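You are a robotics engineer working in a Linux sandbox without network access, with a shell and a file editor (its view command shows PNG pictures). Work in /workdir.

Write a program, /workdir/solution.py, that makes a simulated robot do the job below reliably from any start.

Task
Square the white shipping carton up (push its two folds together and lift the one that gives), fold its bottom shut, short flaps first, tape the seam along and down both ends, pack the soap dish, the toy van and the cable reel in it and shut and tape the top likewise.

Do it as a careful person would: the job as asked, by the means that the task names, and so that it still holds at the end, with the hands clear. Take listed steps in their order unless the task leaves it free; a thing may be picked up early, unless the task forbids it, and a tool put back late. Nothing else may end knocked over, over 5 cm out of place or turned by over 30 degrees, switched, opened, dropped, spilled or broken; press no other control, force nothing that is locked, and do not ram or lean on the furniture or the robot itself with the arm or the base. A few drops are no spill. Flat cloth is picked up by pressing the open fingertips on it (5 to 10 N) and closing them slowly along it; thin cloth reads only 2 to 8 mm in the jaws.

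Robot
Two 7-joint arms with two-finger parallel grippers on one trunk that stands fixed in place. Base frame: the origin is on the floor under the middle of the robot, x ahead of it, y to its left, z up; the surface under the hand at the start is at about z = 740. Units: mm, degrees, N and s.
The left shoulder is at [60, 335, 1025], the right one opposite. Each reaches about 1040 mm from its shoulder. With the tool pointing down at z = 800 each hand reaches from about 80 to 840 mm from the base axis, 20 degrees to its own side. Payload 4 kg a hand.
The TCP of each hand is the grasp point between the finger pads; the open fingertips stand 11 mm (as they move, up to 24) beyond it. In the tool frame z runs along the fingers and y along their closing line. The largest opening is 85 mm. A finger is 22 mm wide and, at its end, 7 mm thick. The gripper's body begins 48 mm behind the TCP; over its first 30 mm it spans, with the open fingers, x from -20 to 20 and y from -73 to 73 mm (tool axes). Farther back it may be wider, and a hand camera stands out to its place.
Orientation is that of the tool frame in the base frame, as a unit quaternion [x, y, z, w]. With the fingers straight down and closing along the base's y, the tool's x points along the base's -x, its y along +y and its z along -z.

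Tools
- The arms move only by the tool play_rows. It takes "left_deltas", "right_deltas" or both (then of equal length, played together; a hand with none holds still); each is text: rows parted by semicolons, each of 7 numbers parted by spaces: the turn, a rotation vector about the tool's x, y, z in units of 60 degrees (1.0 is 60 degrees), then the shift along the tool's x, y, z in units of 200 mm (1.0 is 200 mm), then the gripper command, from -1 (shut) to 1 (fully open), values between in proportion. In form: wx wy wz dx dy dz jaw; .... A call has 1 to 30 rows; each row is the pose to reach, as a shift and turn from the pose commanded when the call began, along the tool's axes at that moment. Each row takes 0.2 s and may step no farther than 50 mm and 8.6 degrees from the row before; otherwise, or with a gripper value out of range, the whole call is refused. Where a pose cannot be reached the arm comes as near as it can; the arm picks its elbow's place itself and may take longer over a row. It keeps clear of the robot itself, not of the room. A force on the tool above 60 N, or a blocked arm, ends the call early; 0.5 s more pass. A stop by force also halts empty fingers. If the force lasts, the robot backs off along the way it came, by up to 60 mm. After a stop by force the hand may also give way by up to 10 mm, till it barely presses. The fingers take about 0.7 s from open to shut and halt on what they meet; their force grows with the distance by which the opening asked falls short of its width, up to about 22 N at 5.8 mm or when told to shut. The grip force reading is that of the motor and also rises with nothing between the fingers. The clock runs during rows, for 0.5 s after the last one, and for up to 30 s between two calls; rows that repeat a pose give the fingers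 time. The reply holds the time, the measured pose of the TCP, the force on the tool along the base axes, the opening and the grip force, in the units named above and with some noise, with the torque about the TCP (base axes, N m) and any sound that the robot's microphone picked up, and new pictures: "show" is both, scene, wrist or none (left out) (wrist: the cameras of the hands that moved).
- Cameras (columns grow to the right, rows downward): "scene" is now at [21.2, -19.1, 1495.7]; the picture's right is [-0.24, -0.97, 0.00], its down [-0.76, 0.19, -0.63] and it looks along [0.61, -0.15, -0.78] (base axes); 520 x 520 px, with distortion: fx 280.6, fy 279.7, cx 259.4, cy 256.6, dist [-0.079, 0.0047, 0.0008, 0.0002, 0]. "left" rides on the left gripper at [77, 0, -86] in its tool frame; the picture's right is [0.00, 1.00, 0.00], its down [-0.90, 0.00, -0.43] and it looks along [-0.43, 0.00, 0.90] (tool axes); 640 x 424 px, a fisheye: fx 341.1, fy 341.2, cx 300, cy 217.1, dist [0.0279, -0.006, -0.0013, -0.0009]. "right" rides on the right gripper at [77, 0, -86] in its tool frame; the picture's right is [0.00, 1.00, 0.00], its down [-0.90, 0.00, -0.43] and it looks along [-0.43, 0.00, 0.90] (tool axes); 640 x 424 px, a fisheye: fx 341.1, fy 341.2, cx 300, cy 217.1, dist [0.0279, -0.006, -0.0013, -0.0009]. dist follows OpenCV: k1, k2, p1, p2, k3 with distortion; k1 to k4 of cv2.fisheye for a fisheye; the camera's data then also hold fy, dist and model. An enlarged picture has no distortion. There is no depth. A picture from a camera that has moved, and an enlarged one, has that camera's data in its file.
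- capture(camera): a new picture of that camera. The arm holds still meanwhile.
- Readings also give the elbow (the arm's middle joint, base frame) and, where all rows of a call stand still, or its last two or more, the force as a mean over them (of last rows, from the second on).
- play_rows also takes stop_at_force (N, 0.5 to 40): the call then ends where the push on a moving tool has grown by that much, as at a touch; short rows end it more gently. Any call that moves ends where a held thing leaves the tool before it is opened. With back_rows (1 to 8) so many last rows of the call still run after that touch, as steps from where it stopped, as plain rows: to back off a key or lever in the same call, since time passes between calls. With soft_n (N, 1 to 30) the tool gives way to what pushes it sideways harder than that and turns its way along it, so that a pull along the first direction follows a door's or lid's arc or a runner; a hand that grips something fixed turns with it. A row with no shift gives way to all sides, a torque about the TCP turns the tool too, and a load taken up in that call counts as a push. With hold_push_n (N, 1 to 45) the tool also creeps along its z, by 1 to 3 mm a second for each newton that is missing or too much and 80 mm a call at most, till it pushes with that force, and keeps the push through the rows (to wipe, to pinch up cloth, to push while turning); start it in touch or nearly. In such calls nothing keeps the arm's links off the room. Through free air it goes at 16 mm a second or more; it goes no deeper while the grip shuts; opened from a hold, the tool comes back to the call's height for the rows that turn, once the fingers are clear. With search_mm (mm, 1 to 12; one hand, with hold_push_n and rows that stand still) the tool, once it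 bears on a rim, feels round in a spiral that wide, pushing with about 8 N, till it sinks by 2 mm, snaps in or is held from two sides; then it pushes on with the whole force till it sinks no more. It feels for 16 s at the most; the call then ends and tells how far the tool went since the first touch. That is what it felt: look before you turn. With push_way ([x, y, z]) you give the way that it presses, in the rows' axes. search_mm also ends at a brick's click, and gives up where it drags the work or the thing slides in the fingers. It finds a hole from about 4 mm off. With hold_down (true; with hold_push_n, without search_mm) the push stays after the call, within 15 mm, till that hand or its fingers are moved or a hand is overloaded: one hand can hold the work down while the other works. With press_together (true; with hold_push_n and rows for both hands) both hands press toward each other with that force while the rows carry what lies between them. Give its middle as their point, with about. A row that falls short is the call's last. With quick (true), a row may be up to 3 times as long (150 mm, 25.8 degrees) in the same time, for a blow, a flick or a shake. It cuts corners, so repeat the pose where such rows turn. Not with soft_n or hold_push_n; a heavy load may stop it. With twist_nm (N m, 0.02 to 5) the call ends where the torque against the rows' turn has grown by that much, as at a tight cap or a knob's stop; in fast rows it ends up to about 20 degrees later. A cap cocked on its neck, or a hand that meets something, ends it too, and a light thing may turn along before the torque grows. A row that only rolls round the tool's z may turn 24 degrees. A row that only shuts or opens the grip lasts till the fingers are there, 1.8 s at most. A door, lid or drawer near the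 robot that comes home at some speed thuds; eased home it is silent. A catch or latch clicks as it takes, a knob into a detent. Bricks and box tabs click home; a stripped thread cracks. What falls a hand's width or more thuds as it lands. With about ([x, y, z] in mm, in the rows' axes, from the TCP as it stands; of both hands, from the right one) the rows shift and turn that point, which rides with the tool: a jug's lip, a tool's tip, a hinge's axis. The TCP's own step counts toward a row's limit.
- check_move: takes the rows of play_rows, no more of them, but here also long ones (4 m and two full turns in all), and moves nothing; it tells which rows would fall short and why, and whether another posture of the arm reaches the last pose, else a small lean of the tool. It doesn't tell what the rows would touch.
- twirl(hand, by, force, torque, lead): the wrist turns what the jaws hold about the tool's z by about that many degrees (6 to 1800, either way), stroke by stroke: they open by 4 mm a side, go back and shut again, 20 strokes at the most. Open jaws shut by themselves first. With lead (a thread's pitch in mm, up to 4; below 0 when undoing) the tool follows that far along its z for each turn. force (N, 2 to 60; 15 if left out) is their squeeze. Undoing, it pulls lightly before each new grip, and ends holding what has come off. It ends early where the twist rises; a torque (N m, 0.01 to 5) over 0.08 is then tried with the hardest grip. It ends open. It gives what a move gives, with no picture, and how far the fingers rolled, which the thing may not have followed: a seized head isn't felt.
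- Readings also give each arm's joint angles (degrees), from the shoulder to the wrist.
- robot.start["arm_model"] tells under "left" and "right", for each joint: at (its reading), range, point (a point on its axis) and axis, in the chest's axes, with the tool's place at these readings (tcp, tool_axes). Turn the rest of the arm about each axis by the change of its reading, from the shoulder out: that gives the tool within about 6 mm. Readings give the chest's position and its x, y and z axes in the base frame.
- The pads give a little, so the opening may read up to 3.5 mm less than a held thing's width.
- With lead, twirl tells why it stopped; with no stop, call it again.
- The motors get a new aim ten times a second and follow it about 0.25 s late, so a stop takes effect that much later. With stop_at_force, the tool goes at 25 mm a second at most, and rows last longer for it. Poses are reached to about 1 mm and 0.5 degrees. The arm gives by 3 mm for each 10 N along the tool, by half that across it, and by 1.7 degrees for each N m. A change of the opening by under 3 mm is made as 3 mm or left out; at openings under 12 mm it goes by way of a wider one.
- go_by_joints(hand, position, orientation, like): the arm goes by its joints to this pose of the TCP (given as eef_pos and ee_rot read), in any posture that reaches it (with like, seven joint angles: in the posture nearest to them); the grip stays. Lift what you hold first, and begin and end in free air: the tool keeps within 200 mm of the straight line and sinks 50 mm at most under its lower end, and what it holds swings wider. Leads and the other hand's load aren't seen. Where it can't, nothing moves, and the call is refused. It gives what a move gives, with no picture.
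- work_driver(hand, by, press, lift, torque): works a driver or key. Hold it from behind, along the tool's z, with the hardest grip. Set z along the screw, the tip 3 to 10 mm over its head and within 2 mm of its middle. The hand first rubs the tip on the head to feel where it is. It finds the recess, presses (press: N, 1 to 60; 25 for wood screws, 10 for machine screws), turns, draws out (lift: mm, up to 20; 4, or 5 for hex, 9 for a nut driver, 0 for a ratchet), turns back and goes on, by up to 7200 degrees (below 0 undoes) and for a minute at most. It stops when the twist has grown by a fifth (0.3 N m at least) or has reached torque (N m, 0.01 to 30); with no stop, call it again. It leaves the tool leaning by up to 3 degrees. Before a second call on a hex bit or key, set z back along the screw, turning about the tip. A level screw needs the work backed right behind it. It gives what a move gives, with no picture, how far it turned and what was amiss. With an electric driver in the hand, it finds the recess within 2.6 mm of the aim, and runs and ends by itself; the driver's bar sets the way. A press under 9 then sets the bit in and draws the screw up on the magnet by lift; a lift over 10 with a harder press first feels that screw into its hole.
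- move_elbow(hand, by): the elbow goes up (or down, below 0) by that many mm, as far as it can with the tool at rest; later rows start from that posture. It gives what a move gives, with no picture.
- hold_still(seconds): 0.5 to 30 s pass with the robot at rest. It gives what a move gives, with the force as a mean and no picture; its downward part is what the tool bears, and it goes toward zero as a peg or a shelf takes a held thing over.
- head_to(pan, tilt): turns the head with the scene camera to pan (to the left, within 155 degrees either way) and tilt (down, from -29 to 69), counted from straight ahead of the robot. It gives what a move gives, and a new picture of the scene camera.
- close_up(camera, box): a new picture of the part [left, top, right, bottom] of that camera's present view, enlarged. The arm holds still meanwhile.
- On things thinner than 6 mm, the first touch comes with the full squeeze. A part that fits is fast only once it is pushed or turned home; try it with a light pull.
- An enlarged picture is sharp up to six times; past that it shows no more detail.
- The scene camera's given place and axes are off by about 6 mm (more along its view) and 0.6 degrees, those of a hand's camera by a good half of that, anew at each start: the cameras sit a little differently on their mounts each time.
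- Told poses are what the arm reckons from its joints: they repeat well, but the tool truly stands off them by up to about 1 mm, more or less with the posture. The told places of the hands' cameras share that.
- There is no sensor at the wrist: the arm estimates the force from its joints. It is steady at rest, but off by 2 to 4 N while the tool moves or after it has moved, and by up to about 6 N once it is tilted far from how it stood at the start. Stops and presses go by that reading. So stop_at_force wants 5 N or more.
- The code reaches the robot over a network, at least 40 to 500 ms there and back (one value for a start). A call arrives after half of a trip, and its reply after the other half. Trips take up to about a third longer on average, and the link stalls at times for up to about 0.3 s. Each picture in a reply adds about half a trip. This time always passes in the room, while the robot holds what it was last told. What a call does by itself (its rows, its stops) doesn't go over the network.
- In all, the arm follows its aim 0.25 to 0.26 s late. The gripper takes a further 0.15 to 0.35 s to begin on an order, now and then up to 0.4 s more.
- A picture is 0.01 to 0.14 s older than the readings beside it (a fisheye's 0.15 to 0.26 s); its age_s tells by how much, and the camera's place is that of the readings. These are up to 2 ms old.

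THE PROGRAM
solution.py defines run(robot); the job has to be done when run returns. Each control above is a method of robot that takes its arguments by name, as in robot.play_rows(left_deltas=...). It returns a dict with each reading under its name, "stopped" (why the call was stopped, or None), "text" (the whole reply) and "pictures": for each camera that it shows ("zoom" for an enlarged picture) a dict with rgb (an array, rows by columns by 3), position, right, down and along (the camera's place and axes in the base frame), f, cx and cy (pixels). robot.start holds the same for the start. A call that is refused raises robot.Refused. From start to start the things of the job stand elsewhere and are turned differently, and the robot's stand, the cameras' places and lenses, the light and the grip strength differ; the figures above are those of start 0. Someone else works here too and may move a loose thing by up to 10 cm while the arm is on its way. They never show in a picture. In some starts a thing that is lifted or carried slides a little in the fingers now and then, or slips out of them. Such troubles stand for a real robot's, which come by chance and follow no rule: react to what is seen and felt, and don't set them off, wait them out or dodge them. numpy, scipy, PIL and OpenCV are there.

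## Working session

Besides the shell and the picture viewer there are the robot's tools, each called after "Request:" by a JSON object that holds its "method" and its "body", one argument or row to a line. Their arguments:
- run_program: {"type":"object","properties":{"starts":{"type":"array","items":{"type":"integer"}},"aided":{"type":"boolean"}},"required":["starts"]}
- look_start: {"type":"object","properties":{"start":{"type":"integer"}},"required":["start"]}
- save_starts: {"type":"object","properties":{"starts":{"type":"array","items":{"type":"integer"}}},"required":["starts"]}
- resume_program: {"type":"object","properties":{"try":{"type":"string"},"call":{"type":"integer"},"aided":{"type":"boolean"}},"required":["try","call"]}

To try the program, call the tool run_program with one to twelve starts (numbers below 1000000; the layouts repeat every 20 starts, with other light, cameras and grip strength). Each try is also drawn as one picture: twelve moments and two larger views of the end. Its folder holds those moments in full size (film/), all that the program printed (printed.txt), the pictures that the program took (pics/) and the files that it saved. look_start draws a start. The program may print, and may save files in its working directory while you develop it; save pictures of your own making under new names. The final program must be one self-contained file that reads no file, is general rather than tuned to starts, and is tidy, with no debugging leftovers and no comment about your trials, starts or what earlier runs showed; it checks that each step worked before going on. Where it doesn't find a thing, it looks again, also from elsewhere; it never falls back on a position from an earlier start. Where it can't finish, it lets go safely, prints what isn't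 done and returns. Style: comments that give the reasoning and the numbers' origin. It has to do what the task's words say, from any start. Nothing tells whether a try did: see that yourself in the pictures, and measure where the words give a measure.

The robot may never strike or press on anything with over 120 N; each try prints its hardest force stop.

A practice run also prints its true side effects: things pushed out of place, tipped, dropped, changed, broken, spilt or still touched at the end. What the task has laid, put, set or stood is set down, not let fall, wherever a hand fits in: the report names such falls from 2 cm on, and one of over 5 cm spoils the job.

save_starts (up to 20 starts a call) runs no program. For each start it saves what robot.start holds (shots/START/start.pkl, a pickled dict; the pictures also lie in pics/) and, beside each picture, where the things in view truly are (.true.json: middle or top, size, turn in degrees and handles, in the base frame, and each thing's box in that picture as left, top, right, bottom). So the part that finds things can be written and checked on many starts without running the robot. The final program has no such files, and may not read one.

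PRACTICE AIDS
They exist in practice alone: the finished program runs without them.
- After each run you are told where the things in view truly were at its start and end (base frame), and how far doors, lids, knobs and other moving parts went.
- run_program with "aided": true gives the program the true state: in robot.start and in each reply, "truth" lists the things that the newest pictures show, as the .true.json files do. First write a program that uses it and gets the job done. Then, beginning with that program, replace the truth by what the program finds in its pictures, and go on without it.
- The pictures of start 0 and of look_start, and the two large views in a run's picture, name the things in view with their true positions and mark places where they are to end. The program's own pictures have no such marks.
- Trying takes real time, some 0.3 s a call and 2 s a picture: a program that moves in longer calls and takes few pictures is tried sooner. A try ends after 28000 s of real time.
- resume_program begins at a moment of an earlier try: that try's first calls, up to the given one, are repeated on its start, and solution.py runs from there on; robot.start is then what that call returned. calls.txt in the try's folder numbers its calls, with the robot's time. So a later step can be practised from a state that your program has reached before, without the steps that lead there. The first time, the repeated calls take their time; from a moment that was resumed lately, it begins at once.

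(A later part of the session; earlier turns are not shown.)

```bash
cd /workdir; ls; wc -l src/*.py; cat src/a_geom.py src/b_things.py src/c_vision.py
```

```text
__pycache__
dev
pics
runs
shots
solution.py
src
start0
   71 src/a_geom.py
   89 src/b_things.py
  153 src/c_vision.py
  186 src/d_motion.py
   58 src/e_scene.py
  271 src/f_carton.py
  214 src/g_tape.py
   69 src/h_pack.py
   65 src/i_job.py
 1176 total
"""Square up a flat carton, shut and tape its bottom, pack it, shut and tape its top.

Units are mm, degrees, N and s, in the base frame. A thing's place on the table is
(x, y, heading). The carton is headed along its seams, toward the left hand's end.
"""
import re
from collections import namedtuple

import cv2
import numpy as np
from scipy.spatial.transform import Rotation

X, Y, Z = np.eye(3)
HANDS = ("left", "right")
TABLE = 740.0       # nominal height; where a millimetre counts it is felt for


class Trouble(Exception):
    """A step did not work."""


class Slipped(Trouble):
    """What a hand held has left its fingers."""


# ---------------------------------------------------------------- geometry

def vec(*parts):
    return np.array(parts, float)


def unit(v):
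    return v / np.linalg.norm(v, axis=-1, keepdims=True)


def cos_sin(degrees):
    return np.cos(np.radians(degrees)), np.sin(np.radians(degrees))


def wrap(degrees, period=360):
    return (degrees + period / 2) % period - period / 2


def heading(degrees):
    return vec(*cos_sin(degrees), 0)


def heading_of(v):
    return np.degrees(np.arctan2(v[1], v[0]))


def turn_by(rotation_vector):
    return Rotation.from_rotvec(np.radians(rotation_vector)).as_matrix()


def turn_of(matrix):
    return np.degrees(Rotation.from_matrix(matrix).as_rotvec())


def tool_axes(z, x):
    """Tool frame with the fingers along z and the camera's side toward x."""
    z = unit(z)
    x = unit(x - z * (x @ z))
    return np.column_stack([x, np.cross(z, x), z])


def table_frame(place):
    """Origin on the table, the heading, and the direction to its left."""
    return vec(place[0], place[1], TABLE), heading(place[2]), heading(place[2] + 90)


# ---------------------------------------------------------------- the things

def block(xs, ys, zs):
    return np.array([(x, y, z) for x in xs for y in ys for z in zs], float)


def drum(x, y, radius, zs):
    return np.array([vec(x, y, z) + radius * heading(a) for a in range(0, 360, 30) for z in zs])


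class Thing:
    """A coloured shape: convex solids in a frame that stands on the table."""

    spacing = 14        # between the outline's probes
    enough = 0.45       # share of the outline that has to lie on an edge

    def __init__(self, name, colour, shape, turns=range(-24, 25, 6)):
        self.name, self.colour, self.shape = name, colour, shape
        self.turns = turns      # headings to try, counted from the expected one

    def solids(self, place):
        origin, along, across = table_frame(place)
        return [origin + solid @ [along, across, Z] for solid in self.shape]


# The carton measures 200 x 140 x 100, in 4 mm card, with 70 mm flaps. From its centre:
END, SIDE = 102.0, 72.0                 # the middle of an end wall and of a long wall
CARD = 1.5                              # from there to the card's face
SHORT_HINGE, LONG_HINGE = 47.5, 51.5    # the creases of the short and of the long flaps
FLAP = 70.0
SHUT, OPEN = LONG_HINGE + 2, LONG_HINGE + FLAP      # a shut end, the rim of an open one


class Tube(Thing):
    """The carton before it is stood up: it lies on a long wall, with its flaps out.

    Its place is that of this wall, headed along it toward the left fold. The place's
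    fourth number is the angle in that fold: 2 when flat, 90 when square.
    """

    spacing = 25
    centre = SIDE + CARD    # height of its centre, once it is square

    def __init__(self):
        super().__init__("carton", "white", None)

    def solids(self, place):
        c, s = cos_sin(place[3])
        rise = vec(-2 * SIDE * c, 0, 2 * SIDE * s)
        wall = block((-100, END), (-OPEN, OPEN), (1, 4))
        self.shape = [np.vstack([wall, wall + rise])]
        return super().solids(place)


class Box(Thing):
    """The standing carton: the height of its centre, and how far the short and the
    long flaps of its upper end are folded in (0 is upright, 90 shut)."""

    spacing = 20

    def __init__(self, centre, short, long):
        self.centre, self.short, self.long = centre, short, long
        shape = [block((-END - CARD, END + CARD), (-SIDE - CARD, SIDE + CARD),
                       (0, centre + LONG_HINGE))]
        for out, span, half, hinge, angle in ((X, Y * SIDE, END, SHORT_HINGE, short),
                                              (Y, X * END, SIDE, LONG_HINGE, long)):
            c, s = cos_sin(angle)
            shape += [np.array([side * out * (half - r * s) + end * span + Z * (centre + hinge + r * c)
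                                for r in (0, FLAP) for end in (-1, 1)])
                      for side in (-1, 1) if angle < 90]
        super().__init__("carton", "white", shape)


# The gun lies on its side. Its frame is at the middle of its bounding box, 29 mm up,
# with x from the handle to the roller. Its handle and the roll's hub are blue.
GUN_HALF = 29
GUN = Thing("tape gun", "blue", [block((-153, -26), (-27, -7), (17, 41)),
                                 drum(38, 9.5, 37, (52, 54))], range(-42, 43, 7))

# The goods lie on a board, and are headed along their length.
BOARD = 9
DISH = Thing("soap dish", "teal", [block((-44, 44), (-26, 26), (BOARD + 2, BOARD + 22))],
             range(0, 180, 15))
VAN = Thing("toy van", "red", [np.vstack([block((-38, 38), (-16, 16), (BOARD + 6, BOARD + 22)),
                                          block((-30, 30), (-16, 16), (BOARD + 36,))])],
            range(0, 180, 15))
REEL = Thing("cable reel", "yellow", [drum(0, 0, 24.5, (BOARD, BOARD + 30))], (0,))


# ---------------------------------------------------------------- vision
# Every thing is found the same way: the outline that its shape would have in a picture
# is slid over a map of the thing's colour, coarsely at first, then edge by edge.

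def ramp(value, low, high):
    return np.clip((value - low) / (high - low), 0, 1)


class View:
    """A picture, its camera, and maps of how well each pixel matches each colour."""

    def __init__(self, picture):
        self.camera = picture
        self.eye = np.asarray(picture["position"], float)
        self.axes = np.array([picture[k] for k in ("right", "down", "along")], float)
        rgb = cv2.GaussianBlur(np.asarray(picture["rgb"], np.float32), (0, 0), 0.7)
        red, green, blue = np.log(rgb + 8).transpose(2, 0, 1)
        # Log ratios don't change with shading. The wooden table, the warmest of the
        # large surfaces, serves as the reference for each camera's cast and gain.
        rg, gb, light = red - green, green - blue, rgb.max(axis=2)
        warmth = gb + rg / 2
        wood = light > 0.55 * np.percentile(light, 90)
        likely = wood & (gb > 0.1) & (gb < 0.65) & (rg > -0.05) & (rg < 0.35)
        wood = likely if likely.sum() > 500 else wood
        wood = wood & (abs(warmth - np.percentile(warmth[wood], 75)) < 0.08)
        rg, gb = rg - np.median(rg[wood]), gb - np.median(gb[wood])
        warmth, light = gb + rg / 2, light / np.median(light[wood])
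        # Each colour's limits lie about midway between it and its nearest neighbour.
        self.maps = {
            "wood": (abs(warmth) < 0.17) & (light > 0.4),
            "white": ramp(-warmth, 0.08, 0.23) * ramp(light, 0.4, 0.55) * ramp(rg, -0.45, -0.3),
            "blue": ramp(-rg - gb, 0.55, 0.85) * ramp(-gb, 0.36, 0.46),
            "teal": ramp(-rg, 0.35, 0.65) * ramp(abs(gb + 0.27), 0.24, 0.15),
            "red": ramp(rg, 0.4, 0.75) * ramp(gb, 0.2, 0.05),
            "yellow": ramp(gb, 0.12, 0.4) * ramp(rg, 0.2, 0.1) * ramp(rg, -0.35, -0.22),
            "orange": ramp(gb, 0.08, 0.25) * ramp(rg, 0.05, 0.14),
        }

    def pixels(self, points):
        """Where points show in the picture, by OpenCV's two lens models."""
        camera, k = self.camera, self.camera["dist"]
        x, y, z = np.moveaxis((points - self.eye) @ self.axes.T, -1, 0)
        if camera.get("model") == "fisheye":
            radius = np.hypot(x, y) + 1e-9
            t = np.arctan2(radius, z)
            t2 = t * t
            scale = t * (1 + t2 * (k[0] + t2 * (k[1] + t2 * (k[2] + t2 * k[3])))) / radius
            a, b = x * scale, y * scale
        else:
            a, b = x / np.maximum(z, 1), y / np.maximum(z, 1)
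            r2 = np.minimum(a * a + b * b, 3)
            gain = 1 + r2 * (k[0] + r2 * (k[1] + r2 * k[4]))
            a, b = (a * gain + 2 * k[2] * a * b + k[3] * (r2 + 2 * a * a),
                    b * gain + k[2] * (r2 + 2 * b * b) + 2 * k[3] * a * b)
        return camera["cx"] + camera["f"] * a, camera["cy"] + camera["fy"] * b

    def sample(self, colour, points):
        """The colour's map at a 2-D array of points; NaN outside the picture."""
        columns, rows = self.pixels(points)
        return cv2.remap(self.maps[colour].astype(np.float32), columns.astype(np.float32),
                         rows.astype(np.float32), cv2.INTER_LINEAR, borderValue=np.nan)


def outline(view, solids, spacing):
    """Points on the outline of some convex solids, as the view sees them.

    Returns the points, their outward directions, and the weights that make the points
    out of the solids' corners (so that they can follow a change of the shape).
    """
    corners = np.vstack(solids)
    sight = tool_axes(corners.mean(axis=0) - view.eye, view.axes[0])

    def flatten(points):
        seen = (points - view.eye) @ sight
        return (1000 * seen[:, :2] / np.maximum(seen[:, 2:], 1)).astype(np.float32)

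    flat, first, hulls, weights, edges = flatten(corners), 0, [], [], []
    for solid in solids:
        ring = first + cv2.convexHull(flat[first:first + len(solid)], returnPoints=False)[:, 0]
        first += len(solid)
        hulls.append(flat[ring])
        for i, j in zip(ring, np.roll(ring, -1)):
            count = max(1, round(np.linalg.norm(corners[j] - corners[i]) / spacing))
            for t in (np.arange(count) + 0.5) / count:
                weights.append(np.zeros(len(corners)))
                weights[-1][[i, j]] = 1 - t, t
                edges.append(corners[j] - corners[i])
    weights = np.array(weights)
    points = weights @ corners
    outward = unit(np.cross(edges, points - view.eye))
    free = np.array([all(cv2.pointPolygonTest(hull, tuple(map(float, p)), False) < 0
                         for hull in hulls) for p in flatten(points + 5 * outward)])
    return points[free], outward[free], weights[free]


def search(views, thing, guess, reach):
    """The place within reach of a guess at which the outline best parts the thing's
    colour from its surroundings. Probes 7 mm to either side bridge the 10 mm grid."""
    steps = np.arange(-reach, reach + 1, 10.0)
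    shifts = np.array([(x, y, 0) for x in steps for y in steps])
    best, found = -1, guess
    for turn in thing.turns:
        place = np.array(guess, float)
        place[2] += turn
        score = np.zeros(len(shifts))
        for view in views:
            points, outward, _ = outline(view, thing.solids(place), thing.spacing)
            inner, outer = (view.sample(thing.colour, shifts[:, None] + points + side * outward)
                            for side in (-7, 7))
            score += np.nan_to_num(inner - outer).mean(axis=1)
        if score.max() > best:
            best, found = score.max(), place
            found[:2] += shifts[score.argmax(), :2]
    return found


def refine(views, thing, place):
    """Least-squares fit of the outline to the edges next to it.

    Returns the place, and the share of the outline in view that lies on an edge.
    """
    place = np.array(place, float)
    for window in (14, 10, 7, 7):
        offsets = np.arange(-window - 2, window + 3.0)
        corners = np.vstack(thing.solids(place))
        moves = [np.vstack(thing.solids(place + d)) - corners for d in np.eye(len(place))]
        slopes, errors, in_view = [], [], 0
        for view in views:
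            points, outward, weights = outline(view, thing.solids(place), thing.spacing / 2)
            profile = view.sample(thing.colour,
                                  points[:, None] + offsets[:, None] * outward[:, None])
            seen = ~np.isnan(profile).any(axis=1)
            fall = np.nan_to_num(profile[:, :-4] - profile[:, 4:])
            peak = np.maximum(fall - 0.8 * fall.max(axis=1, keepdims=True), 0) + 1e-9
            edge = seen & (fall.max(axis=1) > 0.35)
            errors.append((peak @ offsets[2:-2] / peak.sum(axis=1))[edge])
            slopes.append(np.stack([(weights @ m * outward).sum(axis=1) for m in moves], 1)[edge])
            in_view += seen.sum()
        slopes, errors = np.vstack(slopes), np.concatenate(errors)
        change = np.zeros(len(place))
        for _ in range(5):      # stray edges lose their weight; what no edge shows stays put
            trusted = slopes.T / (1 + ((errors - slopes @ change) / 4) ** 2)
            change = np.linalg.solve(trusted @ slopes + 0.3 * np.eye(len(place)), trusted @ errors)
        place += change
    return place, (abs(errors - slopes @ change) < 5).sum() / max(in_view, 20)


def locate(views, thing, guess, reach):
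    """The thing's place within reach of a guess, or None if the views don't show it."""
    place, share = refine(views, thing, search(views, thing, guess, reach))
    return place if share > thing.enough else None
```

```bash
cd /workdir; cat src/d_motion.py src/e_scene.py
```

```text
# ---------------------------------------------------------------- motion

Pose = namedtuple("Pose", "position axes opening")      # of a hand's TCP

SHOULDER = {"left": vec(60, 335, 1025), "right": vec(60, -335, 1025)}
HIGH = TABLE + 310      # here the fingers clear the open carton (243) and the leaflet (265)
PAD = 11                # half a finger's width
ROW_TIME, ROW_TURN, ROWS = 0.2, 8.3, 30     # the limits of play_rows, less a margin


def fingertip(opening):
    """How far the fingertips stand beyond the TCP. They swing on links of 57 mm."""
    return np.sqrt(57 ** 2 - max(opening / 2 - 6.3, 0) ** 2) - 33


def tips_at(point, axes, opening=0, edge=0):
    """The pose with the fingertips at a point: their middle, or with edge = +1 or -1
    their edge on the camera's side or on the other."""
    return Pose(point - axes @ vec(edge * PAD, 0, fingertip(opening)), axes, opening)


def leaning(toward, tilt, camera):
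    """Tool axes: fingers down, the wrist leaning one way, the camera on a given side."""
    c, s = cos_sin(tilt)
    return tool_axes(-Z * c - toward * s, camera)


def moved(pose, by):
    return pose._replace(position=pose.position + by)


def all_moved(poses, by):
    return {hand: moved(pose, by) for hand, pose in poses.items()}


def camera_side(hand, point, wanted):
    """The heading next to the wanted one that a hand's camera can take at a point.
    The last joint meets its stops where the camera faces the arm's own shoulder."""
    off = wrap(wanted - heading_of(SHOULDER[hand] - point))
    return wanted + np.copysign(max(0, 35 - abs(off)), off)


def between(start, end, speed, roll=0):
    """A function from 0..1 to the poses on the way, and the rows that the way needs.
    Of the two ways to roll the hand about its fingers it takes the one nearer to roll."""
    _, _, z, w = Rotation.from_matrix(start.axes.T @ end.axes).as_quat()
    roll += wrap(np.degrees(2 * np.arctan2(z, w)) - roll)
    swing = turn_of(start.axes.T @ end.axes @ turn_by(-roll * Z))
    shift = end.position - start.position
    rows = max(np.linalg.norm(shift) / (speed * ROW_TIME),
               np.hypot(np.linalg.norm(swing), roll) / ROW_TURN)

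    def pose_at(t):
        axes = start.axes @ turn_by(t * swing) @ turn_by(t * roll * Z)
        return Pose(start.position + t * shift, axes, end.opening)

    return pose_at, max(1, int(np.ceil(rows - 1e-3)))


class Hands:
    """Moves the hands from pose to pose, and keeps the robot's latest readings."""

    def __init__(self, robot):
        self.robot, self.readings = robot, dict(robot.start)
        self.aim = {hand: self.pose(hand) for hand in HANDS}    # as last commanded
        self.laden = set()      # the hands that hold something in their jaws
        self.heard = ""

    def call(self, control, **arguments):
        try:
            reply = getattr(self.robot, control)(**arguments)
        except self.robot.Refused as refusal:
            raise Trouble(f"{control} was refused: {refusal}") from refusal
        self.readings.update(reply)
        self.heard += "".join(re.findall(r"heard:(.*)", reply["text"]))
        return reply

    def read(self, hand, name):
        return np.array(self.readings[f"{hand}_{name}"], float)

    def pose(self, hand):
        axes = Rotation.from_quat(self.read(hand, "ee_rot")).as_matrix()
        return Pose(self.read(hand, "eef_pos"), axes, float(self.read(hand, "grip_width")))

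    def held_back(self, hand):
        """How far the hand stands off its aim. The arm is a spring of about 1.6 N/mm."""
        return self.read(hand, "eef_pos") - self.aim[hand].position

    def resync(self, hand):
        self.aim[hand] = self.pose(hand)._replace(opening=self.aim[hand].opening)

    def wait(self, seconds):
        self.call("hold_still", seconds=seconds)

    def look(self, *cameras):
        self.wait(0.5)      # a picture is up to 0.26 s older than its camera's place
        return [View(self.call("capture", camera=name)["pictures"][name]) for name in cameras]

    def rows_through(self, stations):
        used = [hand for hand in HANDS if any(hand in s for s in stations if isinstance(s, dict))]
        rows, speed = [{hand: self.aim[hand] for hand in used}], 200
        for station in stations:
            if isinstance(station, dict):
                ways = {hand: between(pose, station.get(hand, pose), speed)
                        for hand, pose in rows[-1].items()}
                count = max(needed for _, needed in ways.values())
                rows += [{hand: pose_at((k + 1) / count) for hand, (pose_at, _) in ways.items()}
                         for k in range(count)]
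            else:
                speed = station
        return rows[1:]

    def deltas(self, hand, rows):
        start = self.aim[hand]
        return ";".join(" ".join(f"{value:.5f}" for value in (
            *turn_of(start.axes.T @ row[hand].axes) / 60,
            *(row[hand].position - start.position) @ start.axes / 200,
            np.clip(row[hand].opening / 42.5 - 1, -1, 1))) for row in rows)

    def go(self, *stations, **options):
        """Moves through stations, each a dict of poses by hand. A number among them sets
        the speed in mm/s from there on. Returns whether stop_at_force ended the move."""
        rows = self.rows_through(stations)
        while rows:
            batch = rows[:ROWS]
            deltas = {f"{hand}_deltas": self.deltas(hand, batch) for hand in batch[0]}
            reply = self.call("play_rows", **deltas, **options)
            self.aim.update(batch[-1])
            stop = reply["stopped"] or "".join(re.findall(r".*out of reach.*", reply["text"]))
            if not stop:
                rows = rows[ROWS:]
                continue
            for hand in HANDS:      # a stop makes the measured poses the commanded ones
                self.resync(hand)
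            if "as much as was asked" in stop:
                return True
            if "left the tool" not in stop:
                raise Trouble(stop)
            if any(f"{hand} hand" in stop for hand in self.laden):
                raise Slipped(stop)
            # Half-open fingers that stop pressing on card are taken for a lost grip.
            rows = self.rows_through(rows[int(re.search(r"row (\d+)", stop)[1]) - 1:])
        return False

    def grip(self, hand, opening):
        """Opens or shuts a hand, and returns the opening that it came to."""
        self.go({hand: self.aim[hand]._replace(opening=opening)})
        self.wait(0.5)
        return self.pose(hand).opening

    def roll_needed(self, hand, goal):
        """The roll to a pose that doesn't take the camera past the last joint's stops."""
        def rolled(pose, elbow):
            x, y, _ = (elbow - pose.position) @ pose.axes
            return -heading_of((x, y)) % 360

        usual_elbow = SHOULDER[hand] * vec(2, 1.1, 1.3)     # above it, a little out
        return rolled(goal, usual_elbow) - rolled(self.aim[hand], self.read(hand, "elbow"))

    def travel(self, goals, height=HIGH):
        """Takes the hands up to a safe height, across, and down to their goals."""
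        def lifted(pose):
            return moved(pose, Z * max(0, height - pose.position[2]))

        up = {hand: lifted(self.aim[hand]) for hand in goals}
        ways = {hand: between(up[hand], lifted(goal), 235, self.roll_needed(hand, goal))
                for hand, goal in goals.items()}
        count = max(needed for _, needed in ways.values())
        across = [{hand: pose_at((k + 1) / count) for hand, (pose_at, _) in ways.items()}
                  for k in range(count)]
        self.go(240, up, *across, goals)
        # After a stop the robot's own aim isn't quite known. In free air it shows.
        for hand in goals:
            askew = np.linalg.norm(turn_of(self.pose(hand).axes.T @ self.aim[hand].axes))
            if np.linalg.norm(self.held_back(hand)) > 2.5 or askew > 1.5:
                self.wait(0.5)
                self.resync(hand)
                self.go({hand: goals[hand]})

    def park(self, *hands):
        """Out of the head camera's way, and out of each other's."""
        spots = {"left": vec(400, 430, 1100), "right": vec(400, -330, 1100)}
        self.travel({hand: Pose(spots[hand], tool_axes(-Z, X), self.aim[hand].opening)
                     for hand in hands})


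# ---------------------------------------------------------------- keeping track of things

class Scene:
    """Finds things, and checks before each grasp that they are still where they were."""

    def __init__(self, hands):
        self.hands = hands

    def overview(self, pan=5):
        self.hands.park(*(hand for hand in HANDS if hand not in self.hands.laden))
        self.hands.call("head_to", pan=pan, tilt=58)
        return self.hands.look("scene")

    def find(self, thing, guess, reach=280):
        """Looks with the head: ahead, to either side, and then together with the hands."""
        for pan in (5, 30, -25):
            place = locate(self.overview(pan), thing, guess, reach)
            if place is not None:
                return place
        hand = "left" if guess[1] > 0 else "right"
        if hand not in self.hands.laden:
            above = vec(np.clip(guess[0], 380, 560), guess[1], TABLE + 380)
            self.hands.travel({hand: Pose(above, tool_axes(-Z, X), 85)})
            place = locate(self.hands.look(hand), thing, guess, reach)
        if place is None:
            raise Trouble(f"the {thing.name} is not to be seen")
        return place

    def approach(self, thing, place, stance):
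        """Brings hands to stance(place), and returns the place that their cameras show.
        If the thing has been moved meanwhile, the hands follow it."""
        for _ in range(5):
            poses = stance(place)
            self.hands.travel(poses)
            seen = locate(self.hands.look(*poses), thing, place, 120)
            if seen is not None and np.linalg.norm(seen[:2] - place[:2]) < 25:
                return seen
            place = self.find(thing, place, 150) if seen is None else seen
        raise Trouble(f"the {thing.name} does not stay in one place")


def clutter(view, flat_place, points):
    """Which points of the table are taken by anything but the flat carton."""
    origin, along, across = table_frame(flat_place)
    on_carton = ((abs((points - origin) @ along + SIDE) < END + SIDE + 12)
                 & (abs((points - origin) @ across) < OPEN + 12))
    return ~on_carton & ~(view.sample("wood", points) > 0.5)


def free_spot(view, flat_place, wanted, xs, ys, room):
    """Of the spots at xs and ys, the one next to the wanted one that has bare table
    round it. Room is (to the front, to the back, to either side)."""
    spots = block(xs, ys, (TABLE,))
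    patch = block(range(-room[0], room[1] + 1, 10), range(-room[2], room[2] + 1, 10), (0,))
    taken = clutter(view, flat_place, spots[:, None] + patch).mean(axis=1)
    return spots[np.argmin(3000 * taken + np.linalg.norm(spots[:, :2] - wanted, axis=1)), :2]
```

```bash
cd /workdir; cat src/f_carton.py src/g_tape.py
```

```text
# ---------------------------------------------------------------- the carton

class Carton:
    """Squares, moves, turns and folds the carton, and knows its shape and its place."""

    def __init__(self, hands, scene):
        self.hands, self.scene = hands, scene
        self.shape, self.place = Tube(), None

    def frame(self, place=None):
        """The centre, the way to the left hand's end, and the way to the near long wall."""
        origin, along, across = table_frame(self.place if place is None else place)
        return origin + Z * self.shape.centre, along, across

    def approach(self, stance):
        """A place that the hands have set is truer than a picture, unless that is far off."""
        seen = self.scene.approach(self.shape, self.place, stance)
        if np.linalg.norm(seen[:2] - self.place[:2]) > 7 or abs(seen[2] - self.place[2]) > 4:
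            self.place = seen

    # ------------------------------------------------------------ squaring

    def fold_poses(self, place, offset, angle, squeeze, left_tilt=9, slide=0, floor=(0, 0)):
        """Shut fingers with a pad's corner in the groove of each fold.

        The groove is 3.3 mm above the table. The left fold stays there while the right
        one swings about the far edge of the lower wall. The squeeze is the overtravel of
        each hand along the diagonal; slide moves the whole carton to the right.
        """
        origin, along, across = table_frame(place)
        origin = origin + across * offset - along * slide
        c, s = cos_sin(angle)
        left = origin + along * 100 + Z * 3.3
        right = origin - along * (100 + 140 * c) + Z * (3.3 + 140 * s)
        # A leaning pad stands on its outer corner, which lifts the inner one.
        lift = max(0, 2 * PAD * cos_sin(left_tilt)[1] - 3)
        return {"left": tips_at(left - along * squeeze + Z * (lift + floor[0]),
                                leaning(along, left_tilt, along), edge=-1),
                "right": tips_at(right + unit(left - right) * squeeze + Z * floor[1],
                                 leaning(-along, 20, -along), edge=-1)}

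    def feel_table(self, poses):
        """How much higher than in these poses each hand finds the table."""
        hands = self.hands
        hands.go(all_moved(poses, 14 * Z))
        hands.go(all_moved(poses, -12 * Z), stop_at_force=6)
        hands.go(15, all_moved({hand: hands.aim[hand] for hand in HANDS}, -4 * Z))
        floor = [hands.pose(hand).position[2] - poses[hand].position[2] + 0.3 for hand in HANDS]
        if abs(floor[0] - floor[1]) > 3.5 or min(hands.held_back(hand)[2] for hand in HANDS) < 1:
            raise Trouble("the fingers did not come down on bare table")
        return floor

    def open_up(self, offset):
        """Pushes the folds together and lifts the right one till the walls are upright."""
        hands = self.hands
        self.place = self.scene.approach(self.shape, self.place, lambda place: all_moved(
            self.fold_poses(place, offset, max(place[3], 2), -14), 130 * Z))
        flat = self.place[3] < 12
        start = 2 if flat else min(self.place[3], 85)

        def at(*arguments):
            return self.fold_poses(self.place, offset, *arguments, floor=floor)

        floor = (0, 0)
        if flat:
            floor = self.feel_table(at(2, -14))
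        hands.go(100, at(start, -14), 25, at(start, 0))
        # 20 mm of overtravel is about 30 N, which the first degrees need. Later 3 N do.
        for angles in ((2, 4, 8, 14, 22, 30), range(35, 91, 5)):
            hands.go(18 if angles[0] < 30 else 40, *(
                at(angle, np.interp(angle, (2, 8, 14, 22, 30, 35), (20, 21, 14, 8, 5, 3)),
                   np.interp(angle, (30, 90), (9, 21)), np.interp(angle, (30, 90), (0, 70)))
                for angle in angles if angle >= start or angle == angles[-1] > start))
        # With 3 mm of overtravel downward the right hand holds the walls up alone.
        upright = at(90, 2, 21, 70)
        hands.go(10, {"left": upright["left"], "right": moved(upright["right"], -3 * Z)})
        self.place = np.append(self.place[:2] - 70 * heading(self.place[2])[:2], (self.place[2], 90))
        _, along, _ = self.frame()
        clear = moved(upright["left"], 25 * along + 8 * Z)
        hands.go({"left": clear}, {"left": moved(clear, 20 * along + 170 * Z)},
                 {"left": self.on_back_wall(90, 30)}, 100, {"left": self.on_back_wall(90, 4)},
                 12, {"left": self.on_back_wall(90, -7)},
                 75, {"right": moved(upright["right"], 60 * unit(140 * Z - 200 * along))})

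    def on_back_wall(self, angle, gap):
        """Half-open left fingers on the upper wall, 25 mm from the fold that was lifted."""
        origin, along, _ = table_frame(self.place)
        c, s = cos_sin(angle)
        point = origin - along * (55 + 140 * c) + Z * (6.5 + 140 * s + gap)
        return tips_at(point, leaning(along, 15, along), 50, edge=1)

    def overfold(self, start, end, dwell):
        """Drags the upper wall on to an angle, lets the creases creep, and eases it back."""
        def at(angle, gaps):
            return {"left": self.on_back_wall(angle, np.interp(angle, (100, 125), gaps))}

        self.hands.go(40, *(at(angle, (-7, -3)) for angle in np.linspace(start, end, 12)))
        self.hands.wait(dwell)
        self.hands.go(40, *(at(angle, (2, -1)) for angle in np.linspace(end, 90, 10)),
                      150, {"left": self.on_back_wall(90, 60)})

    def square(self, offset):
        """The creases spring back by 50 degrees. Held at their limit of 135 for some
        seconds, they come to rest at 90."""
        for dwell in (10, 20, 30, 30):
            angle = self.place[3]
            if angle < 65:
                self.open_up(offset)
                self.overfold(90, 135, dwell)
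            elif angle < 90:
                self.hands.travel({"left": self.on_back_wall(angle, 25)})
                self.hands.go(25, {"left": self.on_back_wall(angle, -7)})
                self.overfold(angle, 135, dwell)
            self.place = self.scene.find(self.shape, self.place, 100)
            if 85 < self.place[3] < 98:
                return
        raise Trouble(f"the walls stand at {self.place[3]:.0f} degrees")

    # ------------------------------------------------------------ moving and turning

    def pinch_poses(self, place, gap):
        """Shut fingertips on the two end walls, above the centre of gravity."""
        centre, along, _ = self.frame(place)
        return {hand: tips_at(centre + side * along * (END + CARD + gap) + 25 * Z,
                              leaning(side * along, 18, along), edge=-side)
                for hand, side in zip(HANDS, (1, -1))}

    def squeeze(self, poses_at, gap):
        """Closes both hands on the end walls, and checks that the carton is between them."""
        self.hands.go(120, poses_at(12), 25, poses_at(gap))
        left, right = (self.hands.held_back(hand) for hand in HANDS)
        if not 3 < (left - right) @ self.frame()[1] < 22:
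            raise Trouble("the hands did not meet the carton's end walls")

    def shift(self, goal):
        """Lifts the carton just off the table between two fingertips, and sets it elsewhere."""
        self.approach(lambda place: all_moved(self.pinch_poses(place, 25), 130 * Z))
        start, goal = self.place[:3], np.array(goal, float)
        self.hands.go({hand: pose for hand, pose in self.pinch_poses(start, 20).items()})
        self.squeeze(lambda gap: self.pinch_poses(start, gap), -5)      # about 8 N
        way = [all_moved(self.pinch_poses(place, -5), 12 * Z) for place in np.linspace(start, goal, 9)]
        self.hands.go(30, way[0], 70, *way[1:], 25, all_moved(way[-1], -13 * Z),
                      40, self.pinch_poses(goal, 12), 200, all_moved(self.pinch_poses(goal, 25), 60 * Z))
        self.place = np.append(goal, self.place[3:])

    def clamp_poses(self, place, height, roll, gap):
        """Half-open fingers on the end walls, leaning out by 50 degrees, and rolled about
        the carton's length. Their two tips make the carton follow the roll."""
        origin, along, _ = table_frame(place)
        up = turn_by(roll * along) @ Z
        point = origin + Z * height + up * 28       # keeps the hands off the table
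        return {hand: tips_at(point + side * along * (END + CARD + gap),
                              tool_axes(-side * along - 0.84 * up, up), 40, edge=1)
                for hand, side in zip(HANDS, (1, -1))}

    def quarter_turn(self, before, after, rolls):
        """Turns the carton about its length, from one centre height to another.

        The wrists reach from a roll of -38 degrees (toward the robot) to +52.
        """
        def at(height, roll, gap):
            return self.clamp_poses(self.place, height, roll, gap)

        self.hands.go(at(before, rolls[0], 25))
        self.squeeze(lambda gap: at(before, rolls[0], gap), -6)         # about 9 N
        # The carton's corners swing on a circle; the centre stays so high that they clear.
        steps = np.linspace(0, 90, 13)
        way = [at(before * cos_sin(a)[0] + after * cos_sin(a)[1] + 10, roll, -6)
               for a, roll in zip(steps, np.linspace(*rolls, len(steps)))]
        self.hands.go(40, way[0], 100, *way[1:], 25, at(after - 3, rolls[1], -6),
                      40, at(after, rolls[1], 25))

    def turn(self, heights, rolls, shape):
        """Makes a quarter turn from each centre height to the next."""
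        self.approach(lambda place: all_moved(self.clamp_poses(place, heights[0], 0, 40), 110 * Z))
        for before, after in zip(heights, heights[1:]):
            self.hands.go(*(self.clamp_poses(self.place, before + 30, roll, 30)
                            for roll in (10, rolls[0])))
            self.quarter_turn(before, after, rolls)
        self.hands.go(self.clamp_poses(self.place, heights[-1] + 60, 10, 45))
        self.shape, self.place = shape, self.place[:3]

    # ------------------------------------------------------------ flaps

    def flap_poses(self, place, short, angle, gap=0):
        """A shut fingertip on the outer face of each short or long flap. The two push
        against each other, so the light carton stays where it is."""
        centre, along, across = self.frame(place)
        if short:       # upright toward the end, to dip into the carton
            way, half, hinge, tilt = along, END, SHORT_HINGE, np.interp(angle, (60, 120), (15, 0))
        else:           # leaning toward the end, when the fingertips come close together
            way, half, hinge, tilt = across, SIDE, LONG_HINGE, np.interp(angle, (0, 60), (10, 25))
        c, s = cos_sin(angle)
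        poses = {}
        for hand, out in zip(HANDS, (way, -way)):
            point, normal = centre + out * (half - 49 * s) + Z * (hinge + 49 * c), out * c + Z * s
            camera = camera_side(hand, centre + out * half, heading_of(out))
            axes = leaning(out, tilt, heading(camera))
            stand_off = CARD + gap + abs(normal @ axes[:, :2]) @ (PAD, 7)
            poses[hand] = tips_at(point + normal * stand_off, axes)
        return poses

    def push_on_flaps(self):
        return max(np.linalg.norm(self.hands.read(hand, "force")) for hand in HANDS)

    def fold_short_flaps(self, dwell=10):
        """They spring back by 55 degrees, and have to rest flat for the long ones to
        pass over them. So they are folded far into the carton, and held there."""
        def at(angle, gap=0):
            return self.flap_poses(self.place, True, angle, gap)

        self.approach(lambda place: all_moved(self.flap_poses(place, True, 0, 30), 90 * Z))
        self.hands.go(at(0, 25), 100, *(at(angle) for angle in np.linspace(0, 152, 20)))
        self.hands.wait(dwell)
        self.hands.go(100, *(at(angle) for angle in np.linspace(152, 80, 9)), 200, at(80, 60))
        self.shape = Box(self.shape.centre, 90, self.shape.long)

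    def fold_long_flaps(self):
        """Folds them flat for a while. They rise to about 50 degrees again, which is low
        enough for one hand to press both down."""
        def at(angle, gap=0, place=None):
            return self.flap_poses(self.place if place is None else place, False, angle, gap)

        self.approach(lambda place: all_moved(at(0, 70, place), 90 * Z))
        # From outside and below the tips, so that flaps which lean outward are caught too.
        self.hands.go(all_moved(at(0, 70), -22 * Z), 120, all_moved(at(0, 5), -15 * Z),
                      *(at(angle) for angle in (0, 7, 14, 21)))
        for angle in (26, 32):
            self.hands.go(60, at(angle))
            if self.push_on_flaps() > 18:       # free flaps take 7 N
                self.hands.go(at(0, 25))
                return False
        self.hands.go(100, *(at(angle) for angle in np.linspace(37.5, 90, 8)), 10, at(90, -4))
        self.hands.wait(10)
        self.hands.go(100, *(at(angle) for angle in np.linspace(90, 37.5, 8)), 200, at(37.5, 40))
        self.shape = Box(self.shape.centre, 90, 50)
        return True

    def shut_long_flaps(self):
        """Where they run against the short flaps' edges, those are folded in once more."""
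        for dwell in (20, 30):
            if self.fold_long_flaps():
                return
            self.fold_short_flaps(dwell)
        if not self.fold_long_flaps():
            raise Trouble("the long flaps do not pass over the short ones")

    def spread_long_flaps(self):
        """Bends them outward, because the hand with its camera is wider than the carton.
        Both cameras face the robot, away from what stands behind."""
        def at(angle, gap=0, place=None):
            centre, _, across = self.frame(place)
            c, s = cos_sin(angle)
            poses = {}
            for hand, out, tilt in zip(HANDS, (-across, across), (15 * c, 25)):
                camera = camera_side(hand, centre + out * SIDE, heading_of(across))
                axes, normal = leaning(out, tilt, heading(camera)), Z * s - out * c
                point = centre + out * (SIDE + 55 * s) + Z * (LONG_HINGE + 55 * c)
                stand_off = CARD + gap + abs(normal @ axes[:, :2]) @ (PAD, 7)
                poses[hand] = tips_at(point + normal * stand_off, axes)
            return poses

        self.approach(lambda place: all_moved(at(0, 0, place), 110 * Z))
        self.hands.go(all_moved(at(0, 12), 30 * Z), 80, at(0, 12),
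                      *(at(angle) for angle in np.linspace(0, 80, 11)))
        self.hands.wait(2)
        self.hands.go(100, *(at(angle) for angle in np.linspace(80, 24, 8)),
                      200, all_moved(at(24), 60 * Z))
        self.shape = Box(self.shape.centre, 0, -42)


# ---------------------------------------------------------------- taping

ROLLER = vec(141.5, -50.5, 0)   # its axle, in the gun's frame
ROLLER_RADIUS = 12
HANDLE = vec(-40, -17, 3)       # where the fingers close, just behind the roll
# Held there, the gun can turn nose down in the jaws till its handle rests against the hand.
# It is worked like that: it is steady, and it keeps the wrist away from the shoulder.
SEATED, SEATED_AT = 38, vec(-52, -17, -5)
GUN_HIGH = HIGH + 120           # the drooping nose hangs that far under the fingertips
# How far the held gun gives at its roller, in mm/N: along the handle, and across it.
GIVE = vec(1 / 1.5, 1 / 0.38)
# A face of the carton: the way to press on it (along the seam, upward), the force, and the
# step in mm by which to feel for it. Tape takes from 4 N on; 8 N on a wall open the jaws.
Face = namedtuple("Face", "way force step")
FIRST_WALL, SEAM, LAST_WALL = Face(vec(1, 0), 5.2, 2), Face(vec(0, -1), 6.5, 1.5), Face(vec(-1, 0), 5.2, 2)


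def hand_on_gun(droop):
    """The TCP and the tool's axes in the gun's frame, at a droop of its nose."""
    share = np.clip(droop / SEATED, 0, 1)
    return HANDLE + share * (SEATED_AT - HANDLE), turn_by(-droop * Y) @ tool_axes(-Z, -X)


class HeldGun(Thing):
    """The gun in a hand. Its place is (x, y, droop, z), with x, y and z counted from where
    that droop would put it: they take up the camera's error and any slide in the jaws."""

    def __init__(self, hand):
        super().__init__(GUN.name, GUN.colour, GUN.shape, range(-24, 31, 6))
        self.hand = hand

    def points(self, points, droop):
        tcp, axes = hand_on_gun(droop)
        return self.hand.position + (points - tcp) @ axes @ self.hand.axes.T

    def solids(self, place):
        return [self.points(solid - GUN_HALF * Z, place[2]) + place[[0, 1, 3]] for solid in self.shape]


class TapeGun:
    """The left hand works the gun while the right hand holds the flaps down."""

    # Above the carton and side-on to the head, with the gun's nose toward the right hand.
    SHOWN = Pose(vec(380, 120, 1150), tool_axes(-Z, heading(105)), 0)

    def __init__(self, hands, scene, carton):
        self.hands, self.scene, self.carton = hands, scene, carton
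        self.home, self.droop = None, 0
        self.free = None        # the force reading with the roller out of touch
        self.felt = vec(0, 0)   # how much farther the carton is felt: along the seam, along the gun

    # ------------------------------------------------------------ taking it, putting it back

    def grasp_pose(self, place, height=0, opening=55, droop=0):
        """The upright hand on the gun. With a droop, only its nose is on the table."""
        origin, along, across = table_frame(place)
        nose = vec(150, 0, -GUN_HALF)
        from_nose = turn_by(droop * Y) @ (hand_on_gun(droop)[0] - nose)
        point = origin + (from_nose + (nose[0], 0, height)) @ [along, across, Z]
        return {"left": Pose(point, tool_axes(-Z, -along), opening)}

    def fetch(self):
        hands = self.hands
        place = self.home
        for _ in range(3):
            place = self.scene.approach(GUN, place, lambda place: self.grasp_pose(place, 190, 85))
            hands.go(self.grasp_pose(place, 45))
            blocked = hands.go(self.grasp_pose(place), stop_at_force=12)
            if not blocked and 18 < hands.grip("left", 0) < 26:     # the handle reads 22
                break
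            hands.grip("left", 55)
        else:
            raise Trouble("the tape gun's handle was not caught")
        self.home = place
        hands.laden.add("left")
        hands.go(75, self.grasp_pose(place, 150, 0))

    def seat(self):
        """A weak grip lets the gun droop by its own weight. Else the right hand presses on
        the roll's side till the handle meets the left hand."""
        hands, held, nose = self.hands, HeldGun(self.SHOWN), -self.SHOWN.axes[:, 0]

        def finger(droop, gap=0):
            point = held.points(vec(75, 9.5, 28 + gap), droop)
            return {"right": tips_at(point, leaning(nose, 30, nose))}

        for force in (6, 8, 10, None):
            hands.travel({"left": self.SHOWN}, GUN_HIGH)
            seen = locate(self.scene.overview(), held, vec(0, 0, 20, 0), 30)
            if seen is None:
                raise Trouble("the tape gun is not to be seen in the hand")
            self.droop = seen[2]
            if self.droop > SEATED - 5:
                return
            if force:
                hands.travel(finger(self.droop, 30), self.SHOWN.position[2] + 60)
                hands.go(*(finger(droop) for droop in np.linspace(self.droop, SEATED + 8, 8)),
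                         stop_at_force=force)
                hands.go(finger(SEATED, 50))
        raise Trouble("the tape gun does not settle in the hand")

    def put_back(self):
        """Nose first, and then down round the nose till the gun lies flat."""
        hands = self.hands
        hands.travel(self.grasp_pose(self.home, 25, 0, self.droop), GUN_HIGH)
        hands.go(50, *(self.grasp_pose(self.home, 0, 0, droop) for droop in np.linspace(self.droop, 0, 7)))
        hands.laden.discard("left")
        hands.grip("left", 55)
        hands.go(self.grasp_pose(self.home, 120))

    # ------------------------------------------------------------ laying tape

    def roller_at(self, u, z, pitch, push=(0, 0)):
        """The pose that puts the roller on the seam's line, u along it from the middle and
        z above the shut flaps. The gun points up by pitch from the way along the seam.
        Push is the force that the roller is to press with, along the seam and upward."""
        centre, along, across = self.carton.frame()
        c, s = cos_sin(pitch)
        gun = np.column_stack([along * c + Z * s, along * s - Z * c, across])
        force = along * push[0] + Z * push[1]
        roller = (centre + along * (u + self.felt[0]) + Z * (SHUT + z) + gun[:, 0] * self.felt[1]
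                  + gun[:, :2] @ (GIVE * (force @ gun[:, :2])))
        tcp, axes = hand_on_gun(self.droop)
        return {"left": Pose(roller + gun @ (tcp - ROLLER), gun @ axes, 0)}

    def holder_at(self, u, z, aside=0, opening=70, place=None):
        """The right hand's fingertips, one on each long flap."""
        centre, along, across = self.carton.frame(place)
        point = centre + along * u + Z * (SHUT + z) - across * aside
        return {"right": tips_at(point, tool_axes(-Z, along), opening)}

    def hold_down(self, u):
        """13 mm of overtravel gives 15 N, which shuts the flaps and pins the carton."""
        self.hands.go(self.holder_at(u, 50, opening=60), 80, self.holder_at(u, 5, opening=60),
                      30, self.holder_at(u, -13, opening=60))
        if not 4 < self.hands.held_back("right")[2] < 16:
            raise Trouble("the flaps do not lie flat under the hand")

    def roll(self, face, spots, landing=True):
        """Rolls over spots 20 mm apart, and returns how many of them stayed silent.

        Tape comes off the roll with a rip at each. Till that is heard the roller goes in
        step by step, but to no more than 2.5 N over its force. When it lands on a face,
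        it begins six steps short.
        """
        hands, silent = self.hands, 0
        way = face.way @ [self.carton.frame()[1], Z]
        deeper = face.step * face.way * (1, -1)
        if landing:
            self.free = hands.read("left", "force")
            self.felt = self.felt - 6 * deeper
        for spot in spots:
            hands.heard = ""
            for steps in range(16):
                hands.go(30, self.roller_at(*spot, face.way * face.force))
                if "rip" in hands.heard:
                    self.felt = self.felt + deeper * (steps > 0)
                    break
                if (self.free - hands.read("left", "force")) @ way > face.force + 2.5:
                    self.felt = self.felt - deeper * min(steps, 2)
                    silent += 1
                    break
                self.felt = self.felt + deeper
            else:
                raise Trouble("the roller does not meet the carton")
        return silent

    def lay_strip(self):
        """One strip: up the right end wall, along the seam and down the left end wall.

        The gun's handle keeps away from the holding hand: it stands at -80 degrees at first
        and at -140 in the end. The roller would catch on the card's edges, so it passes
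        them without touching.
        """
        hands, at, carton = self.hands, self.roller_at, self.carton
        wall, top = END + CARD + ROLLER_RADIUS, ROLLER_RADIUS
        self.felt = vec(0, 0)
        hands.travel(at(-wall - 22, 60, -82), GUN_HIGH)
        carton.place = self.scene.approach(carton.shape, carton.place, lambda place: self.holder_at(
            68, 130, opening=85, place=place))
        self.hold_down(68)
        hands.go(100, at(-wall - 18, 60, -82), at(-wall - 18, -50, -80))
        silent = [self.roll(FIRST_WALL, [(-wall, z, -80) for z in (-50, -30, -11)])]
        hands.go(30, at(-wall - 4, -11, -80), at(-wall - 4, 14, -80), at(-110, 26, -75), at(-90, 26, -70))
        silent.append(self.roll(SEAM, [(u, top, -70) for u in (-90, -70, -50, -30)]))
        # The tape now holds the flaps. The right hand goes round the gun, to its other side.
        hands.go(60, self.holder_at(68, 10), 200, self.holder_at(68, 60),
                 self.holder_at(68, 60, 135), self.holder_at(-70, 60, 135))
        silent[1] += self.roll(SEAM, [(u, top, -74 - 0.6 * (u + 20)) for u in range(-10, 71, 20)], False)
        hands.go(self.holder_at(-70, 60))
        self.hold_down(-70)
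        silent[1] += self.roll(SEAM, [(90, top, -130)], False)
        hands.go(40, at(98, 20, -135), at(wall, 20, -140), at(wall + 12, 5, -140), at(wall + 12, -13, -140))
        silent.append(self.roll(LAST_WALL, [(wall, z, -140) for z in (-13, -31, -50)]))
        # Raising the handle brings the blade down on the tape.
        hands.heard = ""
        for pitch in (-132, -126, -121, -116, -111):
            hands.go(30, at(wall, -52, pitch, (-3, 0)))
            if "snap" in hands.heard:
                break
        hands.go(60, at(wall + 35, -52, -125), 150, at(wall + 45, 70, -115))
        hands.go(60, self.holder_at(-70, 10), 200, self.holder_at(-70, 80))
        return silent

    def tape(self):
        self.hands.park("right")
        self.fetch()
        self.seat()
        print("silent", self.lay_strip())
        self.carton.shape = Box(self.carton.shape.centre, 90, 90)
        self.hands.park("right")
        self.put_back()
```

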